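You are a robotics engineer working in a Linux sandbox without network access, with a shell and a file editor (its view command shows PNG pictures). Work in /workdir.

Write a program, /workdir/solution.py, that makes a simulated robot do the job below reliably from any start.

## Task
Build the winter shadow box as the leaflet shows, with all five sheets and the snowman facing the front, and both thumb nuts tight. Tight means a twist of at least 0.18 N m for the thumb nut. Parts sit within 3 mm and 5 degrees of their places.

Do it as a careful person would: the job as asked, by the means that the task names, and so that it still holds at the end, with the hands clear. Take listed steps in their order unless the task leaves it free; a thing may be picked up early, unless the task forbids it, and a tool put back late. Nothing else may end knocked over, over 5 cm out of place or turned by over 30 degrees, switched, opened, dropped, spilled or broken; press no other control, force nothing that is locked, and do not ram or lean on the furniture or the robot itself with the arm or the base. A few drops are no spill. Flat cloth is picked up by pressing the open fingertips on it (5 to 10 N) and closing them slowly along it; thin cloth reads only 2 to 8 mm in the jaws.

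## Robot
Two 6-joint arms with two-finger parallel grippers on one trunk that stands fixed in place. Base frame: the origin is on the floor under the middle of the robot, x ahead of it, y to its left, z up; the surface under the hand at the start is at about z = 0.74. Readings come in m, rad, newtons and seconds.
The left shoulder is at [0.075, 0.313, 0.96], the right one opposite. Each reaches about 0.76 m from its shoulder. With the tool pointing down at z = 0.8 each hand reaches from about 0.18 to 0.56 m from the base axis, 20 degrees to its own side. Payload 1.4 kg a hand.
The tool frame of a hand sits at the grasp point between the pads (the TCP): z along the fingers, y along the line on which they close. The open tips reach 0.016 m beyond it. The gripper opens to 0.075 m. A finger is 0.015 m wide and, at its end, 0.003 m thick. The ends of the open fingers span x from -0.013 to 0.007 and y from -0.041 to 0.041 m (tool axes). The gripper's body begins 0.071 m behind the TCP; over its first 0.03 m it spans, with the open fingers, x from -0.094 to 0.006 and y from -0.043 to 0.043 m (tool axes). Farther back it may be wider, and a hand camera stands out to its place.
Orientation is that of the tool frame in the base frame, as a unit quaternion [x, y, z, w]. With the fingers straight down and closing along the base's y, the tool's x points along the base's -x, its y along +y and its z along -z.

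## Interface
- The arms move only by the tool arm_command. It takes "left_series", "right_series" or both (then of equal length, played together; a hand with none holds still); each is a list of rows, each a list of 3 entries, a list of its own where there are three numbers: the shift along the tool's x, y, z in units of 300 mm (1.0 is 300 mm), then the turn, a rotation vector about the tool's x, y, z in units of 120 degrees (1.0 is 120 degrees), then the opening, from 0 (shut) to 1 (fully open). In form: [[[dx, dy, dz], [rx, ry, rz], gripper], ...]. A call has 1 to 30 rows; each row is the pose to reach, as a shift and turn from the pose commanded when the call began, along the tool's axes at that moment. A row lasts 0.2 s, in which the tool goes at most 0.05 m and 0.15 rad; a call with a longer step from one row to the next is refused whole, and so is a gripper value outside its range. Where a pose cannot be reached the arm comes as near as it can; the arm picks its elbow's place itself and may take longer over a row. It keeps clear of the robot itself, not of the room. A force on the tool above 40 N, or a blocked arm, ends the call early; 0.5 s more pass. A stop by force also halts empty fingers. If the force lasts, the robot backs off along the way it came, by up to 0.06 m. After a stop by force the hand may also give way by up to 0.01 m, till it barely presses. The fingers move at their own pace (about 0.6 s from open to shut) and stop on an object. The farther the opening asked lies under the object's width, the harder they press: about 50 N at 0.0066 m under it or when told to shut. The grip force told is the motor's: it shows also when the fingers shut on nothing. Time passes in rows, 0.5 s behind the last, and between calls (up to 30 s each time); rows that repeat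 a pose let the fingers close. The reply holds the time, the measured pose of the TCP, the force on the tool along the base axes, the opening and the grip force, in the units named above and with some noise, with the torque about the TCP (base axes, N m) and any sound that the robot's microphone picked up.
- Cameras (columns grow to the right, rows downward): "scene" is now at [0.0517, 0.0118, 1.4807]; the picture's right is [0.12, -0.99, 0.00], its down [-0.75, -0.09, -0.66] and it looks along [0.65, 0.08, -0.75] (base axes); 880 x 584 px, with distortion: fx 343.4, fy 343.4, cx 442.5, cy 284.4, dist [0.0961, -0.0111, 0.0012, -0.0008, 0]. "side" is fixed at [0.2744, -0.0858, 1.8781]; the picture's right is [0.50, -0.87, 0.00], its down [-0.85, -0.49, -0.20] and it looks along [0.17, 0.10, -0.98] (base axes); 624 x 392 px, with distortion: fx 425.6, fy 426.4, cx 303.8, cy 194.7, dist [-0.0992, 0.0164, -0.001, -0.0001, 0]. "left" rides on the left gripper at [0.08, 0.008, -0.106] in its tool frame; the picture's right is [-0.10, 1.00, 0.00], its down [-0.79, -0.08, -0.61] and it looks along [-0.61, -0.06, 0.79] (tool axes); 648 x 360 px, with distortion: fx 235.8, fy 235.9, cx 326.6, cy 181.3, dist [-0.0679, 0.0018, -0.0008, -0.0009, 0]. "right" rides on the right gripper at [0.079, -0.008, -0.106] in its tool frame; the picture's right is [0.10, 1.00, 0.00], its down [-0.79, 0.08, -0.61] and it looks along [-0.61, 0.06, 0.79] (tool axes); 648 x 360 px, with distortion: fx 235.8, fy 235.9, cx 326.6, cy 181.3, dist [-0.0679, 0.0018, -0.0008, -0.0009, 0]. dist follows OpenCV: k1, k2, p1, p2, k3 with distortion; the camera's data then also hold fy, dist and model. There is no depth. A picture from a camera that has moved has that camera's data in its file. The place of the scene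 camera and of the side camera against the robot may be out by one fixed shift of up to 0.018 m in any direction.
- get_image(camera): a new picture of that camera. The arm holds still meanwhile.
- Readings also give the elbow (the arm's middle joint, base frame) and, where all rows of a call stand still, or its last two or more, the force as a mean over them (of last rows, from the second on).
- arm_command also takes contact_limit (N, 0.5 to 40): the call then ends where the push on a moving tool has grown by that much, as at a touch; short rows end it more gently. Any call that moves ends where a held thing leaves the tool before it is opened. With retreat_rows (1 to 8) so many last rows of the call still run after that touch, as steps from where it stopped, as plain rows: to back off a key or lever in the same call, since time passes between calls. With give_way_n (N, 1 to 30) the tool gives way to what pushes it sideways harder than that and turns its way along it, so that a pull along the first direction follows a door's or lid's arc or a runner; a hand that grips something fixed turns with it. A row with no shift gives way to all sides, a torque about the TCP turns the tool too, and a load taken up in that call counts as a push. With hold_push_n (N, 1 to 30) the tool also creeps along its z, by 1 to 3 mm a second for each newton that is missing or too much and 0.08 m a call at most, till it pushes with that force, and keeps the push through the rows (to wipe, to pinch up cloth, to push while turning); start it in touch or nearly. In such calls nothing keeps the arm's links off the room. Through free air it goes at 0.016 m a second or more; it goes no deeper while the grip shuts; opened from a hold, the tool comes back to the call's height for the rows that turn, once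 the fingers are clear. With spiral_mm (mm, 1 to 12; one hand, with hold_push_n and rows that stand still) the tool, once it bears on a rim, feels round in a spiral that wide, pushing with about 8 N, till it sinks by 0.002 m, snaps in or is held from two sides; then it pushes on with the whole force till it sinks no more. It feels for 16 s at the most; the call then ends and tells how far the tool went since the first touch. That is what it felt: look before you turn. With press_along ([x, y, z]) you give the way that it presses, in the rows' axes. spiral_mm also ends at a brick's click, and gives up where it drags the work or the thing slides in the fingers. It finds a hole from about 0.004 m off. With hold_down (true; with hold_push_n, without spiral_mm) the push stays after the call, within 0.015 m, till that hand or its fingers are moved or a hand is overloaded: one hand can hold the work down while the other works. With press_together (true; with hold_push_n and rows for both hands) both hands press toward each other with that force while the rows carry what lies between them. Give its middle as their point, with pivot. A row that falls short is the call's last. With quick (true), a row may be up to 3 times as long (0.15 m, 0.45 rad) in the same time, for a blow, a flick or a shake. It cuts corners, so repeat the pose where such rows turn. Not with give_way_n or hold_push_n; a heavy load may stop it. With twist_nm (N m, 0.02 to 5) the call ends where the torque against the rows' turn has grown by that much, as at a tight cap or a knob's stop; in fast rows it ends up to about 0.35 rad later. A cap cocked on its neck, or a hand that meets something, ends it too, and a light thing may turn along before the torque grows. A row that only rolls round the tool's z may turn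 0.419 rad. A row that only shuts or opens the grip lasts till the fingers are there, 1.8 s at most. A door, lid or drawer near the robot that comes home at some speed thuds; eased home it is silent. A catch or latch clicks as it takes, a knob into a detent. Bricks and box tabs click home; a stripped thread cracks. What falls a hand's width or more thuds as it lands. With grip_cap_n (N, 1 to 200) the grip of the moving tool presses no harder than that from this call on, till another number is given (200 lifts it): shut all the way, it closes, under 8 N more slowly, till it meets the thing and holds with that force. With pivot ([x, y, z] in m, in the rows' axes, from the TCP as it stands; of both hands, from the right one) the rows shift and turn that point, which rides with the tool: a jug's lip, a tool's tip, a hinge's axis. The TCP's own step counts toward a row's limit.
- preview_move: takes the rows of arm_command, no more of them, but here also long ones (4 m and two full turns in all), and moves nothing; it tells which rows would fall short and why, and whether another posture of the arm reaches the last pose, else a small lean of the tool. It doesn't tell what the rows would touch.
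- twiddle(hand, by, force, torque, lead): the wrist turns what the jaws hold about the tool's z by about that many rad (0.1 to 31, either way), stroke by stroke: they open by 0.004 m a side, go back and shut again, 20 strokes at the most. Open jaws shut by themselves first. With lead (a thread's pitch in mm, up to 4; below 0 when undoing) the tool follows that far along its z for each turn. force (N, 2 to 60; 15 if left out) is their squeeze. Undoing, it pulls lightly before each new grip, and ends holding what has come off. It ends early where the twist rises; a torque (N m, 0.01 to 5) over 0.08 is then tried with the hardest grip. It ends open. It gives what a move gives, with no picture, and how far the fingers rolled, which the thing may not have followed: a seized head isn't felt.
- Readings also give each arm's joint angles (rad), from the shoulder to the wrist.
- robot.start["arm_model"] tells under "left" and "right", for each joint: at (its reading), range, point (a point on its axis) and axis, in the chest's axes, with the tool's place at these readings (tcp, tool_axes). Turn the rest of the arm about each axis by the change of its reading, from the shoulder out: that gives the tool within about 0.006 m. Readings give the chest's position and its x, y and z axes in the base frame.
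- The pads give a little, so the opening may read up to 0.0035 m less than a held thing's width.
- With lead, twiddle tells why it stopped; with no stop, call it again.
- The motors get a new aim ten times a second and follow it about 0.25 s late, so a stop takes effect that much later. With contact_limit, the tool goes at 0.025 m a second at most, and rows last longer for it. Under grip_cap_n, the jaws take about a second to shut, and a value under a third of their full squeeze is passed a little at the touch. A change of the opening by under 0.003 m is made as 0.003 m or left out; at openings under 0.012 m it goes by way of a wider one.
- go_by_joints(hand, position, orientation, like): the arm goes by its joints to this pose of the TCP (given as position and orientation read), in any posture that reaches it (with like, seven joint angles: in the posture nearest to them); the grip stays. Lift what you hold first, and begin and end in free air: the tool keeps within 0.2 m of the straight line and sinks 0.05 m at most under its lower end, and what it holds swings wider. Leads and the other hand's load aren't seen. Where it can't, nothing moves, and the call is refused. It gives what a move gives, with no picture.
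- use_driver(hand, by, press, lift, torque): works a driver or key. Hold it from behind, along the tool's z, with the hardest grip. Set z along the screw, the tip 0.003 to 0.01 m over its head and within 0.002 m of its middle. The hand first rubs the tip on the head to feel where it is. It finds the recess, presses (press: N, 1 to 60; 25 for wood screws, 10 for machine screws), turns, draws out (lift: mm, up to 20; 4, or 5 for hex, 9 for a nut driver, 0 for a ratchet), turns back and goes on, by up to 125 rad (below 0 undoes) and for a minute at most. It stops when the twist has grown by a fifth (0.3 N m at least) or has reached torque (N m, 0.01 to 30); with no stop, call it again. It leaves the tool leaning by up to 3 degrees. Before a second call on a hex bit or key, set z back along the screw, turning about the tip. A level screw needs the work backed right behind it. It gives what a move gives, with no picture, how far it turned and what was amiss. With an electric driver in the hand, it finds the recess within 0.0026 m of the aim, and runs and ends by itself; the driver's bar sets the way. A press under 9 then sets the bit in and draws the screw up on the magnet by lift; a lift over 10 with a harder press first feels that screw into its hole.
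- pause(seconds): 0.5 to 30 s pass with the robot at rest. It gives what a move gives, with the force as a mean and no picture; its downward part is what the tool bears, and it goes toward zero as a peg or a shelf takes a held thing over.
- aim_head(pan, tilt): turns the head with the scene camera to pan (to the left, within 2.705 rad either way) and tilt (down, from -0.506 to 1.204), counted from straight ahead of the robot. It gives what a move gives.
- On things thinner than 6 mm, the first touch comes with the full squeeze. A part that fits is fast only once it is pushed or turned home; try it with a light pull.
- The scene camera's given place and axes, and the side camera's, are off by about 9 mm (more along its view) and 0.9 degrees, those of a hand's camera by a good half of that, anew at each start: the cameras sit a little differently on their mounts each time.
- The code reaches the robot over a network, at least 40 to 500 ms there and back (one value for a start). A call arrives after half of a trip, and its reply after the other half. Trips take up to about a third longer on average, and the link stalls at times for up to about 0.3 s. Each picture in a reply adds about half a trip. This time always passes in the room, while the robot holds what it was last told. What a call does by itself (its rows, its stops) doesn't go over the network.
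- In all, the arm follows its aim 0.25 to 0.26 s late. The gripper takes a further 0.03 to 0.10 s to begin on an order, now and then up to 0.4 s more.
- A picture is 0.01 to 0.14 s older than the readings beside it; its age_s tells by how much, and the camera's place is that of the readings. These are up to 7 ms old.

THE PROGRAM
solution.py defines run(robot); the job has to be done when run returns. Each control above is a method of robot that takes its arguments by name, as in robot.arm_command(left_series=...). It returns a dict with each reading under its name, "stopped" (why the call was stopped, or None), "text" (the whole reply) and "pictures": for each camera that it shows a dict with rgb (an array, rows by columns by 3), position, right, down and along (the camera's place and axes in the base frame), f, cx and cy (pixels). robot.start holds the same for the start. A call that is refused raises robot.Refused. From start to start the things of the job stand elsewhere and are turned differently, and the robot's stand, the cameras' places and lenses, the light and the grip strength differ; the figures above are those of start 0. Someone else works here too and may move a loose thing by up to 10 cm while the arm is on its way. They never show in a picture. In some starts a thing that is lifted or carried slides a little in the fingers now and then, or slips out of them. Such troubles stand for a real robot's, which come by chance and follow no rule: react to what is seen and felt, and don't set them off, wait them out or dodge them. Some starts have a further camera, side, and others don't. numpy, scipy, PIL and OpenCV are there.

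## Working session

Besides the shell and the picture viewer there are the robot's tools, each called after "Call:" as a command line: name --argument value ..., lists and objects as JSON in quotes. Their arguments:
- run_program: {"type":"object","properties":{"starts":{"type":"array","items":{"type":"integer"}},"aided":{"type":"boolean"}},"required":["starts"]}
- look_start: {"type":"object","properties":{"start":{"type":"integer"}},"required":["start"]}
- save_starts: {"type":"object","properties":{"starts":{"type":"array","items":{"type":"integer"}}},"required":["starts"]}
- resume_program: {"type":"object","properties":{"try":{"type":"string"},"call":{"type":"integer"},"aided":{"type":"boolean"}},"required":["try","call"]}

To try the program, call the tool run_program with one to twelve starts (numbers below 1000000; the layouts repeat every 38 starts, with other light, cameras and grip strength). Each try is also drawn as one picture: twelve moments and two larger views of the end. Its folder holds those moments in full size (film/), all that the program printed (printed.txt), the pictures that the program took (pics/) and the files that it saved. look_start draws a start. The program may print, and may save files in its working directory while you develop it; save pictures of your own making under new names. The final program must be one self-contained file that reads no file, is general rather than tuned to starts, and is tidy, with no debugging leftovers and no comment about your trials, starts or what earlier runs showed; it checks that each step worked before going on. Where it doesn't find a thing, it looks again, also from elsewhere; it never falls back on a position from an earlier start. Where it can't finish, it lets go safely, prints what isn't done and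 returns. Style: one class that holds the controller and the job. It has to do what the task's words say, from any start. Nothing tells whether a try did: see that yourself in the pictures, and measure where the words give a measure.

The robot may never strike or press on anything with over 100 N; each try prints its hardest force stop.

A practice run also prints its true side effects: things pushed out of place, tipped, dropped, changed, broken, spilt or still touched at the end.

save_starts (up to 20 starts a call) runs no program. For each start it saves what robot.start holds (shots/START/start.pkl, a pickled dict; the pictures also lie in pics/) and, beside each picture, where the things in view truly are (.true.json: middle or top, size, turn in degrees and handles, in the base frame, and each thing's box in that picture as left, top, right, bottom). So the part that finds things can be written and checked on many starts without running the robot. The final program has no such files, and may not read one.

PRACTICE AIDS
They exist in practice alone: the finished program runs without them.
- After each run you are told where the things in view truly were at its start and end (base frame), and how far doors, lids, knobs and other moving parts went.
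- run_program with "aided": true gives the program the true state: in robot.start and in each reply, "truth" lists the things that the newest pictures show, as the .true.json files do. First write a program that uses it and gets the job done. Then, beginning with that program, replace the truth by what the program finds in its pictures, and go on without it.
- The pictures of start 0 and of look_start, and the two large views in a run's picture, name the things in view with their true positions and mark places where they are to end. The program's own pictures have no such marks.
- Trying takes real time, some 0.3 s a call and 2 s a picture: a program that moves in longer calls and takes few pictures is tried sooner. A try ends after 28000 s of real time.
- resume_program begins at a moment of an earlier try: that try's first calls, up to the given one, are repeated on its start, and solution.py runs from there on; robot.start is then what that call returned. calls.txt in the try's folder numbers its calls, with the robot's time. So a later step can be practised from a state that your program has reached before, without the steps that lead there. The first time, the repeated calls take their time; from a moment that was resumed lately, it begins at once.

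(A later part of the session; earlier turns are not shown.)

```bash
cd /workdir && cat > b2.py <<'E'
def body(b):
    rng=np.random.default_rng(1); h='right'
    b.drive({h:[b.solve(h,T) for T in between(b.tool(h),pose((.32,-.3,.9),aim(0,.2)),.03,.1)]})
    out=[]
    while len(out)<1500:
        T=pose((rng.uniform(.2,.34),rng.uniform(-.5,.05),rng.choice([.755,.77,.79,.84,.9,.96])),aim(rng.uniform(-2.2,2.2),rng.uniform(-.7,.85)))
        q=inverse(h,T)
        if slack(q)<.03: continue
        pts,room=hand_points(h,44); j=skeleton(h,q)[1]
        links=np.vstack([np.linspace(j[2],j[3],5),j[4]])
        c=distance(np.vstack([apply(T,pts),links]),np.r_[room,[.045]*6],BODY)
        if c<-0.02 or c>.06: continue
        st=untwist(inv(b.arms[h].sent)@T)
        r=b.robot.preview_move(right_series=[[list(st[:3]/.3),list(st[3:]/(120*DEG)),.6]])
        out.append((q,c,r['text'][:400]))
    pickle.dump(out,open('probe.pkl','wb'))
E
python3 mk.py b2.py
```

```text
(no output)
```

Call:
run_program --starts '[0]' --aided true

```text
start 0: the program ran to its end; ended at 110 s after 1501 calls; force stops 0; side effects: none; picture: runs/041_start0/film.png
truly, at the start (base frame, m): night sky sheet middle [0.532, 0.273, 0.799], turned -90.0 degrees; village sheet middle [0.667, 0.273, 0.799], turned -90.0 degrees; fir wood sheet middle [0.487, 0.273, 0.799], turned -90.0 degrees; snowdrift sheet middle [0.622, 0.273, 0.799], turned -90.0 degrees; front arch sheet middle [0.577, 0.273, 0.799], turned -90.0 degrees; shadow box roof middle [0.635, -0.19, 0.764], turned -90.0 degrees; wooden snowman figure middle [0.534, -0.317, 0.778], turned -35.0 degrees; wooden fir figure middle [0.481, -0.225, 0.779], turned 16.0 degrees; thumb nut middle [0.517, -0.089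, 0.755], turned -142.0 degrees; thumb nut middle [0.473, -0.147, 0.755], turned -92.0 degrees
truly, at the end (base frame, m): night sky sheet middle [0.532, 0.273, 0.799], turned -90.0 degrees; village sheet middle [0.667, 0.273, 0.799], turned -90.0 degrees; fir wood sheet middle [0.487, 0.273, 0.799], turned -90.0 degrees; snowdrift sheet middle [0.622, 0.273, 0.799], turned -90.0 degrees; front arch sheet middle [0.577, 0.273, 0.799], turned -90.0 degrees; shadow box roof middle [0.635, -0.19, 0.764], turned -90.0 degrees; wooden snowman figure middle [0.534, -0.317, 0.778], turned -35.0 degrees; wooden fir figure middle [0.481, -0.225, 0.779], turned 16.0 degrees; thumb nut middle [0.517, -0.089, 0.755], turned -142.0 degrees; thumb nut middle [0.473, -0.147, 0.755], turned -92.0 degrees; shadow box frame middle [0.563, 0.038, 0.815], turned -90.0 degrees
=== end call 1501 clock 1.8 cpu 7
```

```bash
cd /workdir && cat > t70.py <<'E'
from lib import *
import collections,re
D=pickle.load(open('runs/041_start0/probe.pkl','rb'))
kind=lambda t: 'body' if "robot's body" in t else 'short' if 'short' in t else 'ok'
print(collections.Counter(re.sub(r'[\d.]+','#',t[:150]) for q,c,t in D).most_common(5))
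C=np.array([c for q,c,t in D]); K=np.array([kind(t) for q,c,t in D])
for a in np.arange(-.02,.06,.01): m=(C>=a)&(C<a+.01); print(round(a,2),m.sum(),(K[m]=='body').sum(),(K[m]=='short').sum())
for q,c,t in [d for d in D if kind(d[2])=='body' and d[1]>.004][:25]:
    T=forward('right',q); pts,room=hand_points('right',44); P=apply(T,pts); i=P[:,0].argmin()
    print(round(c,3),q,T[:3,3],P[i],pts[i]*1000,re.findall(r'short by [\d.]+',t)[:1])
E
python3 t70.py | cut -c1-420
```

```text
[('every row is in reach', 1277), ("right hand would fall short: row # (row #: the arm would meet the robot's body; short by # m and # rad; no clear posture reaches the last pose", 173), ("right hand would fall short: row # (row #: the arm would meet the robot's body; short by # m and # rad; no clear posture reaches the last pose ", 35), ("right hand would fall short: row # (row #: the arm would meet the robot's body
-0.02 123 77 0
-0.01 161 85 0
0.0 187 48 0
0.01 173 13 0
0.02 183 0 0
0.03 220 0 0
0.04 207 0 0
0.05 246 0 0
0.008 [1.13 0.94 1.42 0.96 1.57 0.02] [0.21 0.03 0.76] [ 0.17 -0.05  0.87] [105.   5. -99.] ['short by 0.018']
0.008 [ 0.81  0.39  2.47  0.44  1.87 -1.06] [ 0.25 -0.22  0.77] [ 0.17 -0.13  0.81] [-94.  48. -72.] ['short by 0.003']
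0.015 [ 0.34  0.12  2.49  0.86  1.88 -0.72] [ 0.2  -0.33  0.84] [ 0.17 -0.3   0.89] [  6.  48. -55.] ['short by 0.004']
0.01 [ 0.68 -0.28  2.71  0.3   1.08 -0.82] [ 0.2  -0.12  0.84] [ 0.15 -0.08  0.94] [-94.  48. -55.] ['short by 0.023']
0.006 [ 0.32 -0.19  2.77  0.45  1.13  1.82] [ 0.2  -0.14  0.84] [ 0.15 -0.16  0.89] [  6. -48. -55.] ['short by 0.015']
0.005 [ 0.89  0.32  2.32  0.91  1.97 -0.73] [ 0.23 -0.24  0.84] [ 0.17 -0.13  0.85] [-94.  48. -72.] ['short by 0.005']
0.006 [-0.48  0.12  2.64  0.35  1.79 -1.7 ] [ 0.21 -0.47  0.79] [ 0.17 -0.45  0.85] [  6.  48. -55.] ['short by 0.019']
0.009 [ 0.47  0.18  2.63  0.38  1.62 -0.74] [ 0.22 -0.26  0.77] [ 0.17 -0.25  0.83] [  6.  48. -55.] ['short by 0.008']
0.007 [ 0.24 -0.15  2.82  0.37  2.13 -1.75] [ 0.26 -0.38  0.84] [ 0.16 -0.23  0.97] [ -78.   33. -200.] ['short by 0.004']
0.004 [0.56 0.14 2.62 0.45 1.82 1.84] [ 0.23 -0.19  0.77] [ 0.17 -0.07  0.87] [ 105.  -21. -133.] ['short by 0.006']
0.008 [-0.61  0.57  2.49  0.48  1.2   0.72] [ 0.21 -0.3   0.76] [ 0.17 -0.33  0.81] [  6. -48. -55.] ['short by 0.01']
0.004 [ 1.18  0.82  1.43  1.37  1.69 -0.23] [ 0.2  -0.04  0.84] [ 0.16 -0.01  0.89] [  6.  48. -55.] ['short by 0.023']
0.01 [ 0.53  0.05  2.74  0.16  1.27 -1.  ] [ 0.22 -0.19  0.77] [ 0.17 -0.22  0.84] [  6.  48. -72.] ['short by 0.012']
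0.009 [ 1.05  0.15  2.46 -0.21  1.19 -0.39] [0.2  0.04 0.84] [0.15 0.06 0.95] [-94.  48. -55.] ['short by 0.039']
0.006 [ 1.19  0.99  1.42  1.08  1.71 -0.38] [ 0.22 -0.01  0.76] [0.17 0.1  0.79] [-94.  48. -72.] ['short by 0.023']
0.007 [ 1.06 -0.68  2.71  0.54  2.13  0.68] [ 0.21 -0.16  0.9 ] [ 0.05 -0.19  0.92] [ 105.    5. -133.] ['short by 0.078']
0.004 [ 0.32  0.    2.69  0.45  1.57 -0.74] [ 0.21 -0.28  0.79] [ 0.15 -0.37  0.92] [ 105.    5. -133.] ['short by 0.014']
0.005 [ 0.08  0.12  2.67  0.48  1.8  -1.06] [ 0.21 -0.36  0.79] [ 0.17 -0.34  0.84] [  6.  48. -55.] ['short by 0.015']
0.008 [-0.92  0.01  2.4   0.92  1.16 -2.01] [ 0.21 -0.44  0.84] [ 0.13 -0.57  0.91] [ 105.    5. -133.] ['short by 0.009']
0.005 [ 1.1   0.87  1.79  1.05  1.86 -0.41] [ 0.22 -0.12  0.77] [ 0.17 -0.01  0.77] [-94.  48. -72.] ['short by 0.017']
0.008 [ 0.91  0.79  1.92  1.1   1.74 -0.21] [ 0.2  -0.18  0.79] [ 0.17 -0.13  0.84] [  6.  48. -55.] ['short by 0.01']
0.009 [0.64 0.36 2.51 0.21 1.25 1.75] [ 0.21 -0.07  0.77] [ 0.16 -0.02  0.9 ] [105. -21. -99.] ['short by 0.009']
0.019 [ 1.02  0.18  2.36 -0.03  1.14 -0.52] [0.21 0.03 0.84] [0.16 0.06 0.94] [-94.  48. -55.] ['short by 0.015']
0.005 [-0.57  0.07  2.72  0.12  1.77  0.68] [ 0.23 -0.41  0.77] [ 0.17 -0.29  0.87] [ 105.  -21. -133.] ['short by 0.007']
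0.005 [ 1.1   0.61  1.92  0.6   1.56 -0.6 ] [ 0.23 -0.02  0.77] [0.17 0.07 0.83] [-94.  48. -55.] ['short by 0.015']
```

```bash
cd /workdir && python3 - <<'E'
import re,glob,numpy as np
np.set_printoptions(precision=1,suppress=True,linewidth=200)
G=[];A=[];R=[];S=[]
for f in glob.glob('runs/0[34][80]_*/log.txt'):
    t=open(f).read()
    for m in re.finditer(r'at grasp \[(.*?)\]',t): G.append([float(x) for x in m[1].split()][:3])
    part=t[t.find('=== roof'):]
    L=part.split('\n')
    for i,l in enumerate(L):
        m=re.search(r'DBG lowered \[(.*?)\]',l)
        if m and 'resting' not in ''.join(L[i+1:i+4]):
            z=float(m[1].split()[2]); (A if 'on stud' in ''.join(L[i+1:i+4]) and z<7.9 else R).append(z)
    S+=[float(m[1]) for m in re.finditer(r'sight \w+ 0.0 ([\d.]+) \d+.*\n(?:.*sight.*\n)?.*held \w+ nut',part)]
G=np.array(G); n=np.linalg.norm(G,axis=1); print(np.sort(n)[-14:]); print(np.sort(A)); print(np.sort(R)); print(np.sort(S)*100)
E
```

```text
[ 2.5  2.6  2.6  2.6  2.6  2.7  2.7  2.8  2.8  3.2  4.8  8.1 17.  18.1]
[4.8 4.8 5.  5.2 5.3 5.4 5.4 5.4 5.4 5.5 5.6 5.6 5.6 5.6 5.6 5.6 5.7 5.8 5.8 5.8 5.8 5.9 5.9 5.9 6.  6.  6.  6.  6.  6.1 6.1 6.1 6.1 6.1 6.2 6.2 6.3 6.3 6.4 6.4 6.5 6.7 7.1 7.6]
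[-0.8 -0.1 -0.1  0.   0.  -0.   0.1  8.5  8.7  8.8  8.8  8.8  8.9  8.9  8.9  8.9  8.9  8.9  8.9  8.9  9.   9.   9.1  9.1  9.2  9.2  9.2  9.3  9.3  9.3  9.3  9.3  9.3  9.3  9.3  9.3  9.4  9.4  9.4
  9.4  9.4  9.5  9.5  9.6  9.6  9.6  9.6  9.6  9.6  9.6  9.6  9.7  9.7  9.7  9.7  9.7  9.8  9.8  9.8  9.9 10.1 10.1 10.1 10.2 10.2 10.2 10.3 10.3]
[53. 55. 57. 59. 59. 60. 60. 60. 60. 61. 61. 62. 62. 62. 63. 63. 63. 63. 63. 63. 63. 63. 64. 64. 64. 64. 64. 64. 64. 64. 65. 65. 65. 65. 65. 66. 66. 66. 66. 67. 67. 67. 67. 67. 67. 67. 67. 67. 67.
 67. 67. 67. 67. 68. 68. 68. 68. 68. 68. 68. 68. 68. 69. 69. 69. 69. 69. 69. 69. 69. 69. 69. 69. 69. 69. 70. 70. 70. 70. 70. 70. 70. 70. 70. 70. 70. 70. 70. 71. 71. 71. 71. 71. 71. 71. 71. 71. 71.
 72. 72. 72. 72. 72. 72. 72. 72. 72. 72. 72. 72. 73. 73. 73. 73. 73. 73. 73. 73. 73. 73. 73. 73. 73. 74. 74. 74. 74. 74. 74. 74. 74. 74. 74. 74. 74. 74. 75. 75. 75. 75. 75. 76. 76. 76. 76. 76. 77.
 77. 77. 77. 77. 77. 77. 77. 78. 78. 78. 78. 78. 78. 78. 78. 79. 79. 79. 79. 79. 79. 80. 80. 80. 80. 80. 80. 81. 81. 81. 81. 81. 81. 81. 81. 81. 82. 82. 82. 82. 83. 83. 83. 83. 84. 84. 84. 85. 88.
 88. 88. 88. 91.]
```

```bash
cd /workdir && cat > solution.py <<'E'
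def run(robot):
    def show(tag):
        r=robot.get_image(camera='right')
        print(tag,[(t['name'],t['centre'],t['tilt']) for t in r['truth'] if 'nut' in t['name'] or 'roof' in t['name']])
    print(robot.start['text'][:900])
    show('held')
    for g in (0.3,0.36,0.5):
        robot.arm_command(right_series=[[[0,0,0],[0,0,0],g]]); show(g)
E
```

```text
(no output)
```

Call:
resume_program --try "040_start95" --call 449 --aided true

```text
start 95: the program ran to its end; ended at 909 s after 7 calls; force stops 0; side effects: none; picture: runs/042_start95/film.png
truly, at the start (base frame, m): night sky sheet middle [0.482, 0.273, 0.799], turned -90.0 degrees; village sheet middle [0.617, 0.273, 0.799], turned -90.0 degrees; fir wood sheet middle [0.437, 0.273, 0.799], turned -90.0 degrees; snowdrift sheet middle [0.572, 0.273, 0.799], turned -90.0 degrees; front arch sheet middle [0.527, 0.273, 0.799], turned -90.0 degrees; shadow box roof middle [0.585, -0.19, 0.764], turned -90.0 degrees; wooden snowman figure middle [0.54, -0.314, 0.778], turned 72.0 degrees; wooden fir figure middle [0.47, -0.259, 0.779], turned -111.0 degrees; thumb nut middle [0.472, -0.102, 0.755], turned 90.0 degrees; thumb nut middle [0.437, -0.162, 0.755], turned 90.0 degrees
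truly, at the end (base frame, m): night sky sheet middle [0.444, 0.036, 0.811], turned -90.0 degrees; village sheet middle [0.425, 0.035, 0.811], turned -90.0 degrees; fir wood sheet middle [0.405, 0.036, 0.811], turned -90.0 degrees; snowdrift sheet middle [0.385, 0.037, 0.811], turned -90.0 degrees; front arch sheet middle [0.364, 0.036, 0.811], turned -90.0 degrees; shadow box roof middle [0.403, 0.036, 0.877], turned -90.0 degrees; wooden snowman figure middle [0.33, 0.076, 0.79], turned -90.0 degrees; wooden fir figure middle [0.33, -0.009, 0.791], turned -36.0 degrees; thumb nut middle [0.414, -0.033, 0.883], turned 135.0 degrees; thumb nut middle [0.404, 0.115, 0.877], turned 99.0 degrees; shadow box frame middle [0.384, 0.036, 0.815], turned -90.0 degrees; shadow box board middle [0.399, 0.035, 0.751], turned -90.0 degrees; leaflet middle [0.814, -0.216, 0.873], turned -94.0 degrees
clock: 903.9
left_position: [0.2398, 0.4209, 1.0148]
left_orientation: [-0.212, 0.977, 0.002, -0.007]
left_ft_force: [0.4, 0.0, -1.3]
left_ft_torque: [0.03, 0.02, 0.03]
left_opening: 0.0748
left_gripper_force: 0.0
left_joint angles: [-0.56, -0.03, 0.0, 1.719, 1.463, 1.578, -0.133]
left_elbow: [0.07, 0.3061, 1.2241]
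right_position: [0.3984, -0.0304, 0.8985]
right_orientation: [-0.355, 0.933, 0.038, 0.043]
right_ft_force: [3.0, 1.3, 4.2]
right_ft_torque: [-0.03, 0.03, 0.02]
right_opening: 0.0238
right_gripper_force: 52.7
right_joint angles: [0.661, 0.745, 0.0, 1.114, 1.178, 1.524, -0.063]
right_elbow: [0.217, -0.1779, 1.1541]
right joints allow a turn about the tool's z of: [2.094, -1.92]
chest position: [0.0, -0.0, 0.9599]
chest axes: [[1.0, 0.0, 0.0], [0.0, 1.0, 0.0], [0.0, 0.0, 1.0]]
head pan, tilt: [0.0, 1.002]
held [('shadow box roof', [0.403, 0.036, 0.877], 0), ('thumb nut', [0.405, -0.042, 0.887], 2), ('thumb nut', [0.405, 0.115, 0.877], 0)]
0.3 [('shadow box roof', [0.403, 0.036, 0.877], 0), ('thumb nut', [0.405, -0.042, 0.887], 2), ('thumb nut', [0.405, 0.115, 0.877], 0)]
0.36 [('shadow box roof', [0.403, 0.036, 0.877], 0), ('thumb nut', [0.414, -0.033, 0.883], 90), ('thumb nut', [0.404, 0.115, 0.877], 0)]
0.5 [('shadow box roof', [0.403, 0.036, 0.877], 0), ('thumb nut', [0.414, -0.033, 0.883], 90), ('thumb nut', [0.404, 0.115, 0.877], 0)]
```

```bash
cd /workdir && ls runs/042_start95/pics | head -3; cat > t71.py <<'E'
from lib import *
import re,json,io,contextlib
def zvis(b,v,name):
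    h=v.camera; fit=fit_box(v,b.box,b.solids(),0.0,b.things['roof'].pose)
    cam=b.box@inv(inv(v.pose)@fit.pose); T=cam@inv(b.eye(h))@b.things[name].pose
    return round(fit.match,2),(inv(b.box)@T)[:3,3]*1000,(inv(b.box)@b.where(name))[:3,3]*1000
out=[]
for run in [r[5:] for r in sorted(glob.glob('runs/040_start*'))]:
    txt=open(f'runs/{run}/log.txt').read(); txt=txt[txt.find('=== roof'):]
    for m in re.finditer(r'DBG lowered.*\n\[\d+ p(\d+)\].*\n(?:.*sight.*\n)?.*held (\w+ nut) resting',txt):
        b,v=from_pic(run,int(m[1])); mt,a,k=zvis(b,v,m[2]); out.append((mt,a[2]-131,k[2]-131))
    from_pic.__defaults__[0].clear()
out=np.array(out); print(out.T)
b,v=from_pic('040_start95',90); print(zvis(b,v,'second nut'))
from PIL import Image
f=sorted(glob.glob('runs/042_start95/pics/*right.png'))[0]; print(f)
v.rgb=np.array(Image.open(f).convert('RGB')); v.soft=cv2.GaussianBlur(np.sqrt(v.rgb.astype(np.float32)+12),(0,0),.6)
v.pose=shifted(v.pose,-.0018,.002,-.0152); print(zvis(b,v,'second nut'))
E
python3 t71.py
```

```text
503_right.json
503_right.png
505_right.json
[[ 0.8  0.8  0.7  0.7  0.8  0.7  0.8  0.6  0.7  0.6  0.8  0.7  0.7  0.8  0.8  0.6  0.6  0.7  0.8  0.8  0.8  0.8  0.7  0.6]
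 [-0.5  0.8 -0.9 -1.4 -1.5 -0.6 -1.1 -1.3 -0.3 -0.6 -0.5 -0.3 -0.4 -0.8  0.7 -0.3 -1.1 -0.9 -0.6 -0.3 -0.9 -0.8 -0.7 -0.2]
 [-1.2 -2.  -0.2 -1.  -1.9 -1.2 -1.8 -1.  -1.  -1.4 -0.8 -1.1 -1.  -1.1 -0.9 -1.4 -1.2 -1.4 -1.1 -1.4 -1.7 -1.4 -2.   1. ]]
(0.65, array([ 23.1, -80.4, 152.5]), array([ 22.2, -80.2, 153.4]))
runs/042_start95/pics/503_right.png
(0.67, array([ 21.2, -78.2, 139.5]), array([ 22.2, -80.2, 153.4]))
```

```bash
cd /workdir && python3 - <<'E'
import re,glob,numpy as np
np.set_printoptions(precision=1,suppress=True,linewidth=200)
R=[]
for f in glob.glob('runs/0[34][80]_*/log.txt'):
    t=open(f).read(); t=t[t.find('=== roof'):]
    for m in re.finditer(r'sight \w+ 0.0 ([\d.]+) (\d+) \[(.*?)\]\n.*sight \w+ 0.03 ([\d.]+) (\d+) \[(.*?)\]',t):
        a,b=(np.array([float(x) for x in m[k].split()]) for k in (3,6))
        R.append((float(m[1])*100,float(m[4])*100,np.linalg.norm(a[:3]),np.linalg.norm(b[:3]),np.linalg.norm(a[3:]),np.linalg.norm(b[3:])))
R=np.array(R); print(len(R)); print(R[R[:,0].argsort()][:10]); print(R[R[:,3].argsort()][-6:]); print(np.percentile(R,[5,50,95],axis=0))
E
```

```text
64
[[53.  55.   0.4  0.6  9.3  3.7]
 [55.  57.   1.2  1.1  7.8  5.8]
 [57.  61.   0.8  0.9  2.9  2.1]
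 [58.  67.   1.7  7.4 11.6  7. ]
 [58.  67.   1.5  2.  11.4  4.5]
 [59.  68.   2.4  2.2  3.7  1.6]
 [59.  75.   2.9  2.2 28.7  4.7]
 [59.  60.   0.9  0.8  6.1  3.3]
 [59.  63.   1.9  0.6 21.4  8.9]
 [60.  65.   0.8  0.5  1.8  1. ]]
[[64.  70.   1.4  2.1 14.   4.2]
 [67.  71.   2.8  2.1  8.2  6.5]
 [59.  75.   2.9  2.2 28.7  4.7]
 [59.  68.   2.4  2.2  3.7  1.6]
 [60.  79.   7.1  4.2 46.2  2.4]
 [58.  67.   1.7  7.4 11.6  7. ]]
[[58.  61.3  0.3  0.3  2.5  1.5]
 [64.  72.   1.3  1.   7.6  4.8]
 [67.  76.   2.9  2.2 18.  10.6]]
```

```bash
cd /workdir && cat > e3.py <<'E'
from ed import sub
sub('f_look.py','''        box, solids = self.box, self.solids()
        for span in (0.07,) if view.camera not in SIDE else (0.15,) if search else (0.0, 0.03):
            fit = fit_box(view, box, solids, span, self.things["roof"].pose if self.roof_known else None)
            print('DBG sight', view.camera, span, round(fit.match,2), fit.count, untwist(inv(box) @ fit.pose)*1000)
            if fit.count < 90:
                return False
            if fit.match > (0.68 if self.roof_known else 0.74):
                break
        else:
            return False
''','''        box, solids, roof = self.box, self.solids(), self.things["roof"].pose if self.roof_known else None
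        span = 0.07 if view.camera not in SIDE else 0.15 if search else 0.0
        fit = fit_box(view, box, solids, span, roof)
        if not span and fit.match < 0.74 and fit.count >= 90:
            fit = max(fit, fit_box(view, box, solids, 0.03, roof), key=lambda fit: fit.match)
        print('DBG sight', view.camera, span, round(fit.match,2), fit.count, untwist(inv(box) @ fit.pose)*1000)
        if fit.count < 90 or fit.match < (0.74 if roof is None else 0.68 if span else 0.58):
            return False
''')
sub('b_model.py','''BODY = [solid((-200, -500, 0), (160, 500, 840)), solid((-200, -500, 0), (140, 500, 885)),
        solid((-50, 230, 0), (130, 370, 990)), solid((-50, -230, 0), (130, -370, 990))]''',
'''BODY = [solid((-200, -500, 0), (182, 500, 860)), solid((-200, -500, 0), (160, 500, 905)),
        solid((-50, 215, 0), (145, 385, 1000)), solid((-50, -215, 0), (145, -385, 1000))]''')
sub('i_handle.py','''        for (cost, T, width), hand in itertools.product(sorted(self.grasps(name, at), key=lambda g: g[0]), hands):
''','''        for (cost, T, width), hand in itertools.product(sorted(self.grasps(name, at), key=lambda g: g[0]), SIDE):
''')
sub('i_handle.py','''def plan(self, name, at, goals, hands=tuple(SIDE), rise=0.03''','''def plan(self, name, at, goals, rise=0.03''')
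sub('i_handle.py','''        return [(cost + extra, pose(waist + [0, 0, 0.003 * (part is NUT and pitch > 0)], aim(yaw, pitch * DEG))
                 @ pose(-PINCH), width) for yaw, width, cost in ways for pitch, extra in pitches.items()]
''','''        grasps = [(cost + extra, pose(waist + [0, 0, 0.003 * (part is NUT and pitch > 0)], aim(yaw, pitch * DEG))
                   @ pose(-PINCH), width) for yaw, width, cost in ways for pitch, extra in pitches.items()]
        tried = [T for other, T in self.tried if other == name and np.linalg.norm(T[:3, 3] - waist) < 0.03]
        return [(cost + sum(max(0.0, 0.6 - np.linalg.norm(logm(T[:3, :3].T @ old[:3, :3]))) for old in tried), T, width)
                for cost, T, width in grasps]
''')
sub('i_handle.py','''        """Ways to grip a thing that is at a given pose: a cost, the tool's pose, and the width between the pads."""
        part, circle_yaws''','''        """Ways to grip a thing that is at a given pose: a cost, the tool's pose, and the width between the pads.

        A way costs the more, the more it is like one that has been tried on the thing before.
        """
        part, circle_yaws''')
sub('i_handle.py','''        expected = self.where(name)
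        self.travel(hand, self.backed(expected @ plan.grasp, 0.05))
        for gap in (0.022, 0.0):
            view = self.snap(hand)
            if not self.refit(name, view):
                raise Moved(name)
            change = untwist(inv(expected) @ self.where(name))
            if np.linalg.norm(change[:3]) > 0.009 or np.linalg.norm(change[3:]) > 0.2:
                raise Moved()
            goal = self.level(self.where(name) @ plan.grasp, expected @ plan.grasp)
            self.approach(hand, self.backed(goal, gap), 0.0023 + gap / 4)
        print("DBG at grasp", untwist(inv(goal) @ self.tool(hand))*1000)
        width = self.grip(hand, 0.0, 50)
''','''        expected = self.where(name)
        self.tried.append((name, expected @ plan.grasp))
        self.travel(hand, self.backed(expected @ plan.grasp, 0.05))
        for gap in (0.022, 0.0):
            view = self.snap(hand)
            if not self.refit(name, view):
                raise Moved(name)
            change = untwist(inv(expected) @ self.where(name))
            if np.linalg.norm(change[:3]) > 0.009 or np.linalg.norm(change[3:]) > 0.2:
                self.tried.pop()
                raise Moved()
            goal = self.level(self.where(name) @ plan.grasp, expected @ plan.grasp)
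            miss = self.approach(hand, self.backed(goal, gap), 0.0023 + gap / 4)
        print("DBG at grasp", untwist(inv(goal) @ self.tool(hand))*1000)
        width = self.grip(hand, 0.0, 50) if miss < 0.0045 else 0.0
''')
sub('i_handle.py','''        """Moves the fingers forward to a pose; where they end beside it, draws them back and comes again."""
        aimed = goal
        for _ in range(3):
            self.straight(hand, aimed, 0.006)
            miss = apply(goal, PINCH) - apply(self.tool(hand), PINCH)
            print("DBG approach", miss*1000)
            if np.linalg.norm(miss * [1, 1, 0.6]) < tolerance:
                return
            aimed = pose(0.4 * miss) @ aimed
            self.straight(hand, self.backed(aimed, 0.02), 0.008)
        self.straight(hand, aimed, 0.006)
''','''        """Moves the fingers forward to a pose, coming again while they end beside it. Tells how far off they end."""
        aimed = goal
        for k in range(4):
            if k:
                self.straight(hand, self.backed(aimed, 0.02), 0.008)
            self.straight(hand, aimed, 0.006)
            miss = apply(goal, PINCH) - apply(self.tool(hand), PINCH)
            print("DBG approach", miss*1000)
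            if np.linalg.norm(miss * [1, 1, 0.6]) < tolerance:
                break
            aimed = pose(0.4 * miss.clip(-0.005, 0.005)) @ aimed
        return np.linalg.norm(miss)
''')
sub('e_control.py','''self.done, self.lost = [], []''','''self.done, self.lost, self.tried = [], [], []''')
sub('i_handle.py','''        """Rests a held thing on the freest of some spots, where a picture shows exactly how it sits in the hand."""
''','''        """Rests a held thing on the freest of some spots, where a picture shows exactly how it sits in the hand.

        Tells at which height it is seen there.
        """
''')
sub('i_handle.py','''        self.straight(hand, self.within_reach(hand, self.tool_over(name, trial, plan.rise)), 0.006)

    def insert(self, name, plan, above, below, tolerance):
        """Lowers a held thing between two heights over its seat; while it stops too high, tries again a little aside."""
''','''        self.straight(hand, self.within_reach(hand, self.tool_over(name, trial, plan.rise)), 0.006)
        return self.seen_height(name, view)

    def seen_height(self, name, view=None):
        """The height of a held thing, as told by where the box shows to the camera of its hand."""
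        thing = self.things[name]
        if view is None:
            view = self.snap(thing.hand)
            self.sight_box(view)
        print("DBG seen height", round((view.pose @ inv(self.eye(thing.hand)) @ thing.pose)[2, 3] * 1000 - 871, 1))
        return (view.pose @ inv(self.eye(thing.hand)) @ thing.pose)[2, 3]

    def insert(self, name, plan, above, below, tolerance, looks_right=lambda: True):
        """Lowers a held thing between two heights over its seat; while it stops too high, tries again a little aside."""
''')
sub('i_handle.py','''tolerance and (name not in FIGURES or self.hangs_upright(name)):''','''tolerance and looks_right():''')
sub('j_job.py','''self.insert(name, plan, 0.011, 0.001, 0.003)''','''self.insert(name, plan, 0.011, 0.001, 0.003, lambda: self.hangs_upright(name))''')
sub('j_job.py','''            self.rest_and_measure(name, plan, [shifted(plan.goal, x * MM, inward * y * MM)
                                               for x, y in ((-18, 22), (18, 22), (0, 28), (-28, 4), (28, 4))])
            self.insert(name, plan, 0.0145, PERCH - 0.001, 0.0034)
''','''            roof = self.rest_and_measure(name, plan, [shifted(plan.goal, x * MM, inward * y * MM)
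                                                      for x, y in ((-18, 22), (18, 22), (0, 28), (-28, 4), (28, 4))])
            self.insert(name, plan, 0.0155, PERCH - 0.001, 0.0032, lambda: self.seen_height(name) < roof + PERCH + 0.0023)
''')
E
python3 e3.py && cat t23.py && python3 mk.py b1.py
```

```text
from t18 import *
import sys
ShadowBoxBuilder=load_class(open('/workdir/dev.py').read().split('def run(')[0])
from lib import *
def world(i):
    b=ShadowBoxBuilder(SimpleNamespace(start=start(i))); B=box_of(i); b.state[48:]=*B[:2,3],0; b.back=B[0,3]+.154; T=alltruth(i); b.face_known=True
    for n,r in zip(SLOTS,(1,4,0,3,2)): b.put(n,B@pose((RAILS_X[r],RAILS_Y,BOARD_TOP)))
    for n,t in [('snowman',T['wooden snowman figure']),('fir',T['wooden fir figure']),('roof',T['shadow box roof'])]+list(zip(NUTS,T['nuts'].values())):
        R=rz((t['yaw']-90)*DEG)
        if t['tilt']>45:
            R=rz(pickle.load(open('lying.pkl','rb'))[i,n])@ry(t['tilt']*DEG)
        b.put(n,pose(np.array(t['centre'])-R[:,2]*t['size'][2]/2,R))
    return b
def show(n,p,b): return f" {n[:3]}:{p.hand[0]}{p.cost:.1f}"+('' if p.final else ('L' if lies(p.goal) else 'a'))
def sim(i):
    b=world(i); out=[f'{i}:']
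    def fetch(name,mk):
        p=mk()
        if p is None: raise Trouble('no plan '+name)
        out.append(show(name,p,b)); return p
    def aside(name,p):
        g=p.goal if lies(p.goal) else pose((*p.goal[:2,3],BOARD_TOP),rz(heading(p.goal))); b.put(name,b.box@g)
    b.fetch=fetch; b.set_aside=aside; b.examine=lambda n:None; t0=time.time()
    try:
        b.clear_the_way(); out.append(' |'); shift=WORK_X-b.box[0,3]
        for h,T in b.wall_grips().items():
            r=min(b.reserve(h,shifted(T,dx=dx,dz=dz)) for dx,dz in((0,0),(shift,0),(shift-.01,.11)))
            if r<0.03: out.append(f' pull {h} {r:.2f}')
        still={n:b.where(n) for n in FIGURES if b.where(n)[1,3]-b.box[1,3]<-.36}
        b.state[48]=WORK_X
        for n,T in still.items(): b.put(n,T)
        for n in SEATS:
            p=b.bring(n,SEATS[n],.03 if n in FIGURES else .118 if n in SLOTS else .028 if n in NUTS else .04); b.put(n,b.box@p.goal)
            if n in NUTS: out.append('(%s)'%','.join('%d'%(np.subtract(*b.stroke_range(n,h))/DEG) for h in SIDE))
        for B in (b.box,box_of(i)):
            for h,T in b.edge_pushes(B).items():
                r=min(b.reserve(h,shifted(T,dx=-.01,dz=dz)) for dz in (0,.03,.11)); c=b.clearance(h,b.solve(h,shifted(T,dx=-.01)),0,BODY)
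                if r<.05 or c<.01: out.append(f' push {h} {r:.2f} {c:.3f}')
    except Trouble as e: out.append(' !!'+str(e))
    print(''.join(out),f'{time.time()-t0:.0f}s',flush=True)
if __name__=='__main__':
    for i in eval(sys.argv[1]): sim(i)
```

```bash
cd /workdir && python3 - <<'E'
s=open('t23.py').read()
s=s.replace("b.clear_the_way(); out.append(' |')","b.mark=lambda t:0; fx=b.box[0,3]; b.draw_board_near=lambda: b.state.__setitem__(48,WORK_X); assert b.bring_box_near(); b.state[48]=fx; out.append(' |')")
open('t23.py','w').write(s)
E
(OMP_NUM_THREADS=1 python3 t23.py "range(0,38,2)" > /tmp/p0.txt 2>&1 &) ; OMP_NUM_THREADS=1 timeout 570 python3 t23.py "range(1,38,2)" > /tmp/p1.txt 2>&1; sleep 5; cat /tmp/p0.txt /tmp/p1.txt | sed 's/ nig.* roo/ roo/' | cut -c1-170
```

```text
0: sno:r0.2a | sno:r0.5 fir:r0.3 roo:r0.2 fir:r1.3a fir:l0.6(211,0) sec:l0.7(36,211) 33s
2: | sno:r0.5a sno:r1.6 fir:r0.3 roo:r0.2 fir:r1.0a fir:r0.9(211,12) sec:r0.7(0,211) 36s
4: sno:r0.2a fir:r0.3a | sno:r0.5 fir:r0.4 roo:r0.2 fir:r1.1a fir:r0.9(211,0) sec:l0.7(36,211) 30s
6: | sno:r0.4a sno:r1.5 fir:r0.5 roo:r0.2 fir:r1.0a fir:r0.9(211,12) sec:r0.7(0,211) 36s
8: fir:r0.3a | sno:r0.4a sno:r1.5 fir:r0.4 roo:r0.3 fir:l1.2(211,0) sec:l0.7(36,211) 28s
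10: fir:r2.5a | sno:l0.7 fir:r0.3 roo:r0.5 fir:l0.7(211,0) sec:l0.7(108,68) 11s
12: sno:r0.7a fir:r0.1L fir:r1.7a | sno:r0.5 fir:r0.4 roo:r0.2 fir:r1.0a fir:r0.9(211,12) sec:r0.7(0,211) 24s
14: sno:r0.1a | sno:r1.6 fir:l0.4 roo:r0.1 fir:r0.7(211,60) sec:r0.8(0,211) 9s
16: sno:r2.1a | sno:r0.6 fir:r0.4 roo:r0.2 fir:r1.9a fir:r0.9(211,12) sec:r0.7(0,211) 22s
18: sno:r1.8a | sno:r1.2 fir:r0.4 roo:r0.2 fir:r1.1a fir:r0.9(211,0) sec:r0.7(36,211) 24s
20: sno:r1.5L sno:r2.0a fir:r0.2a | sno:l0.4a sno:l1.5 fir:r0.4 roo:r0.2 fir:r1.0(211,12) sec:r0.7(0,211) 18s
22: fir:r1.3a | sno:l2.0 fir:r0.4 roo:r0.2 fir:r1.0a fir:r0.9(211,12) sec:r0.7(0,211) 19s
24: sno:r1.0a fir:r1.7a | sno:r1.7 fir:r0.4 roo:r0.2 fir:l1.0(211,12) sec:r0.7(0,211) 10s
26: sno:r0.1a fir:r0.7a | sno:r0.5 fir:l0.4 roo:l0.3 fir:l0.7(211,0) sec:l0.7(211,15) 20s
28: | sno:r1.2 fir:r0.4 roo:r0.2 fir:r1.1a fir:r0.9(211,0) sec:l0.7(36,211) 24s
1: sno:r1.1a | sno:l1.3 fir:r0.3 roo:r0.2 fir:r1.1a fir:r0.9(211,0) sec:l0.7(36,211) 33s
3: sno:r0.8a fir:r0.3a | sno:r1.6 fir:r0.4 roo:r0.2 fir:r1.5(211,60) sec:r0.7(0,211) 20s
5: fir:r0.3a | sno:r1.6 fir:r0.4 roo:r0.2 fir:r1.0a fir:r0.9(211,12) sec:r0.7(0,211) 31s
7: | sno:r1.5a sno:r1.6 fir:r1.4a fir:l0.4 roo:l0.3 fir:l0.7(211,0) sec:l0.7(211,15) 16s
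9: fir:r0.1L fir:r1.2a | sno:r0.7a sno:r0.5 fir:r0.4 roo:r0.1 fir:r1.5(211,60) sec:r0.7(0,211) 17s
11: | sno:r0.5 fir:r0.4 roo:r0.2 fir:r1.0a fir:r0.9(211,12) sec:r0.7(0,211) 30s
13: fir:r0.3a | sno:r0.5a sno:r1.6 fir:r0.4 roo:r0.1 fir:r1.5(211,60) sec:r0.7(0,211) 19s
15: sno:r2.1a fir:r0.4a | sno:r0.6 fir:r0.4 roo:r0.1 fir:r1.5(211,60) sec:r0.7(0,211) 14s
17: sno:r1.4L sno:r1.7a | sno:r0.3a sno:r0.5 fir:l0.4 roo:r0.1 fir:r1.5(211,60) sec:r0.7(0,211) 13s
19: sno:r1.0a | sno:r1.5 fir:r0.4 roo:r0.2 fir:r1.1a fir:r0.9(211,0) sec:l0.7(36,211) 25s
21: sno:r1.0a fir:r0.0a | sno:r0.1a sno:r0.5 fir:r0.4 roo:r0.1 fir:r1.5(211,60) sec:r0.7(0,211) 14s
23: fir:r0.2L fir:r1.5a | sno:r0.5 fir:r0.4 roo:r0.1 fir:r0.7(211,60) sec:r0.7(0,211) 8s
25: sno:r1.6L sno:r1.8a fir:r0.2L fir:r1.6a | sno:r1.2 fir:r0.4 roo:r0.2 fir:r1.8a fir:r0.9(211,0) sec:l0.7(36,211) 27s
27: sno:r0.8a fir:r0.8a | sno:r0.5 fir:r0.4 roo:r0.5 fir:l0.9(211,0) sec:r0.7(108,68) 15s
29: sno:r1.8a | sno:r1.4 fir:r0.4 roo:r0.2 fir:l1.0(211,12) sec:r0.7(0,211) 11s
31: sno:r0.3a fir:r2.0a | sno:r1.6 fir:r0.4 roo:r0.2 fir:r1.0a fir:r0.9(211,12) sec:r0.7(0,211) 22s
33: sno:r1.3a | sno:r0.8 fir:r0.3 roo:r0.5 fir:l0.9(211,0) sec:l0.7(108,68) 14s
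35: sno:r0.1a | sno:r0.5 fir:r0.4 roo:r0.1 fir:r1.1a fir:l1.0(211,12) sec:r0.8(0,211) 24s
37: sno:r2.6a | sno:l2.6 fir:r0.4 roo:r0.2 fir:r1.9a fir:r0.9(211,12) sec:r0.7(0,211) 23s
```

```bash
cd /workdir && sleep 60; tail -4 /tmp/p0.txt | sed 's/ nig.* roo/ roo/' | cut -c1-170
```

```text
30: sno:r1.5L sno:r1.6a | sno:r0.3a sno:r1.5 fir:r0.3 roo:r0.5 fir:r1.8a fir:l0.6(211,0) sec:r0.7(108,68) 35s
32: fir:r0.2L fir:r1.4a | sno:r0.5 fir:l0.4 roo:l0.3 fir:l0.7(211,0) sec:l0.7(211,15) 10s
34: sno:r1.8a | sno:r1.4 fir:r0.5L fir:r1.2a fir:r0.4 roo:r0.2 fir:r1.0a fir:r0.9(211,12) sec:r0.7(0,211) 33s
36: fir:r0.1a | sno:r1.5 fir:r0.4 roo:r0.1 fir:r1.5(211,60) sec:r0.7(0,211) 11s
```

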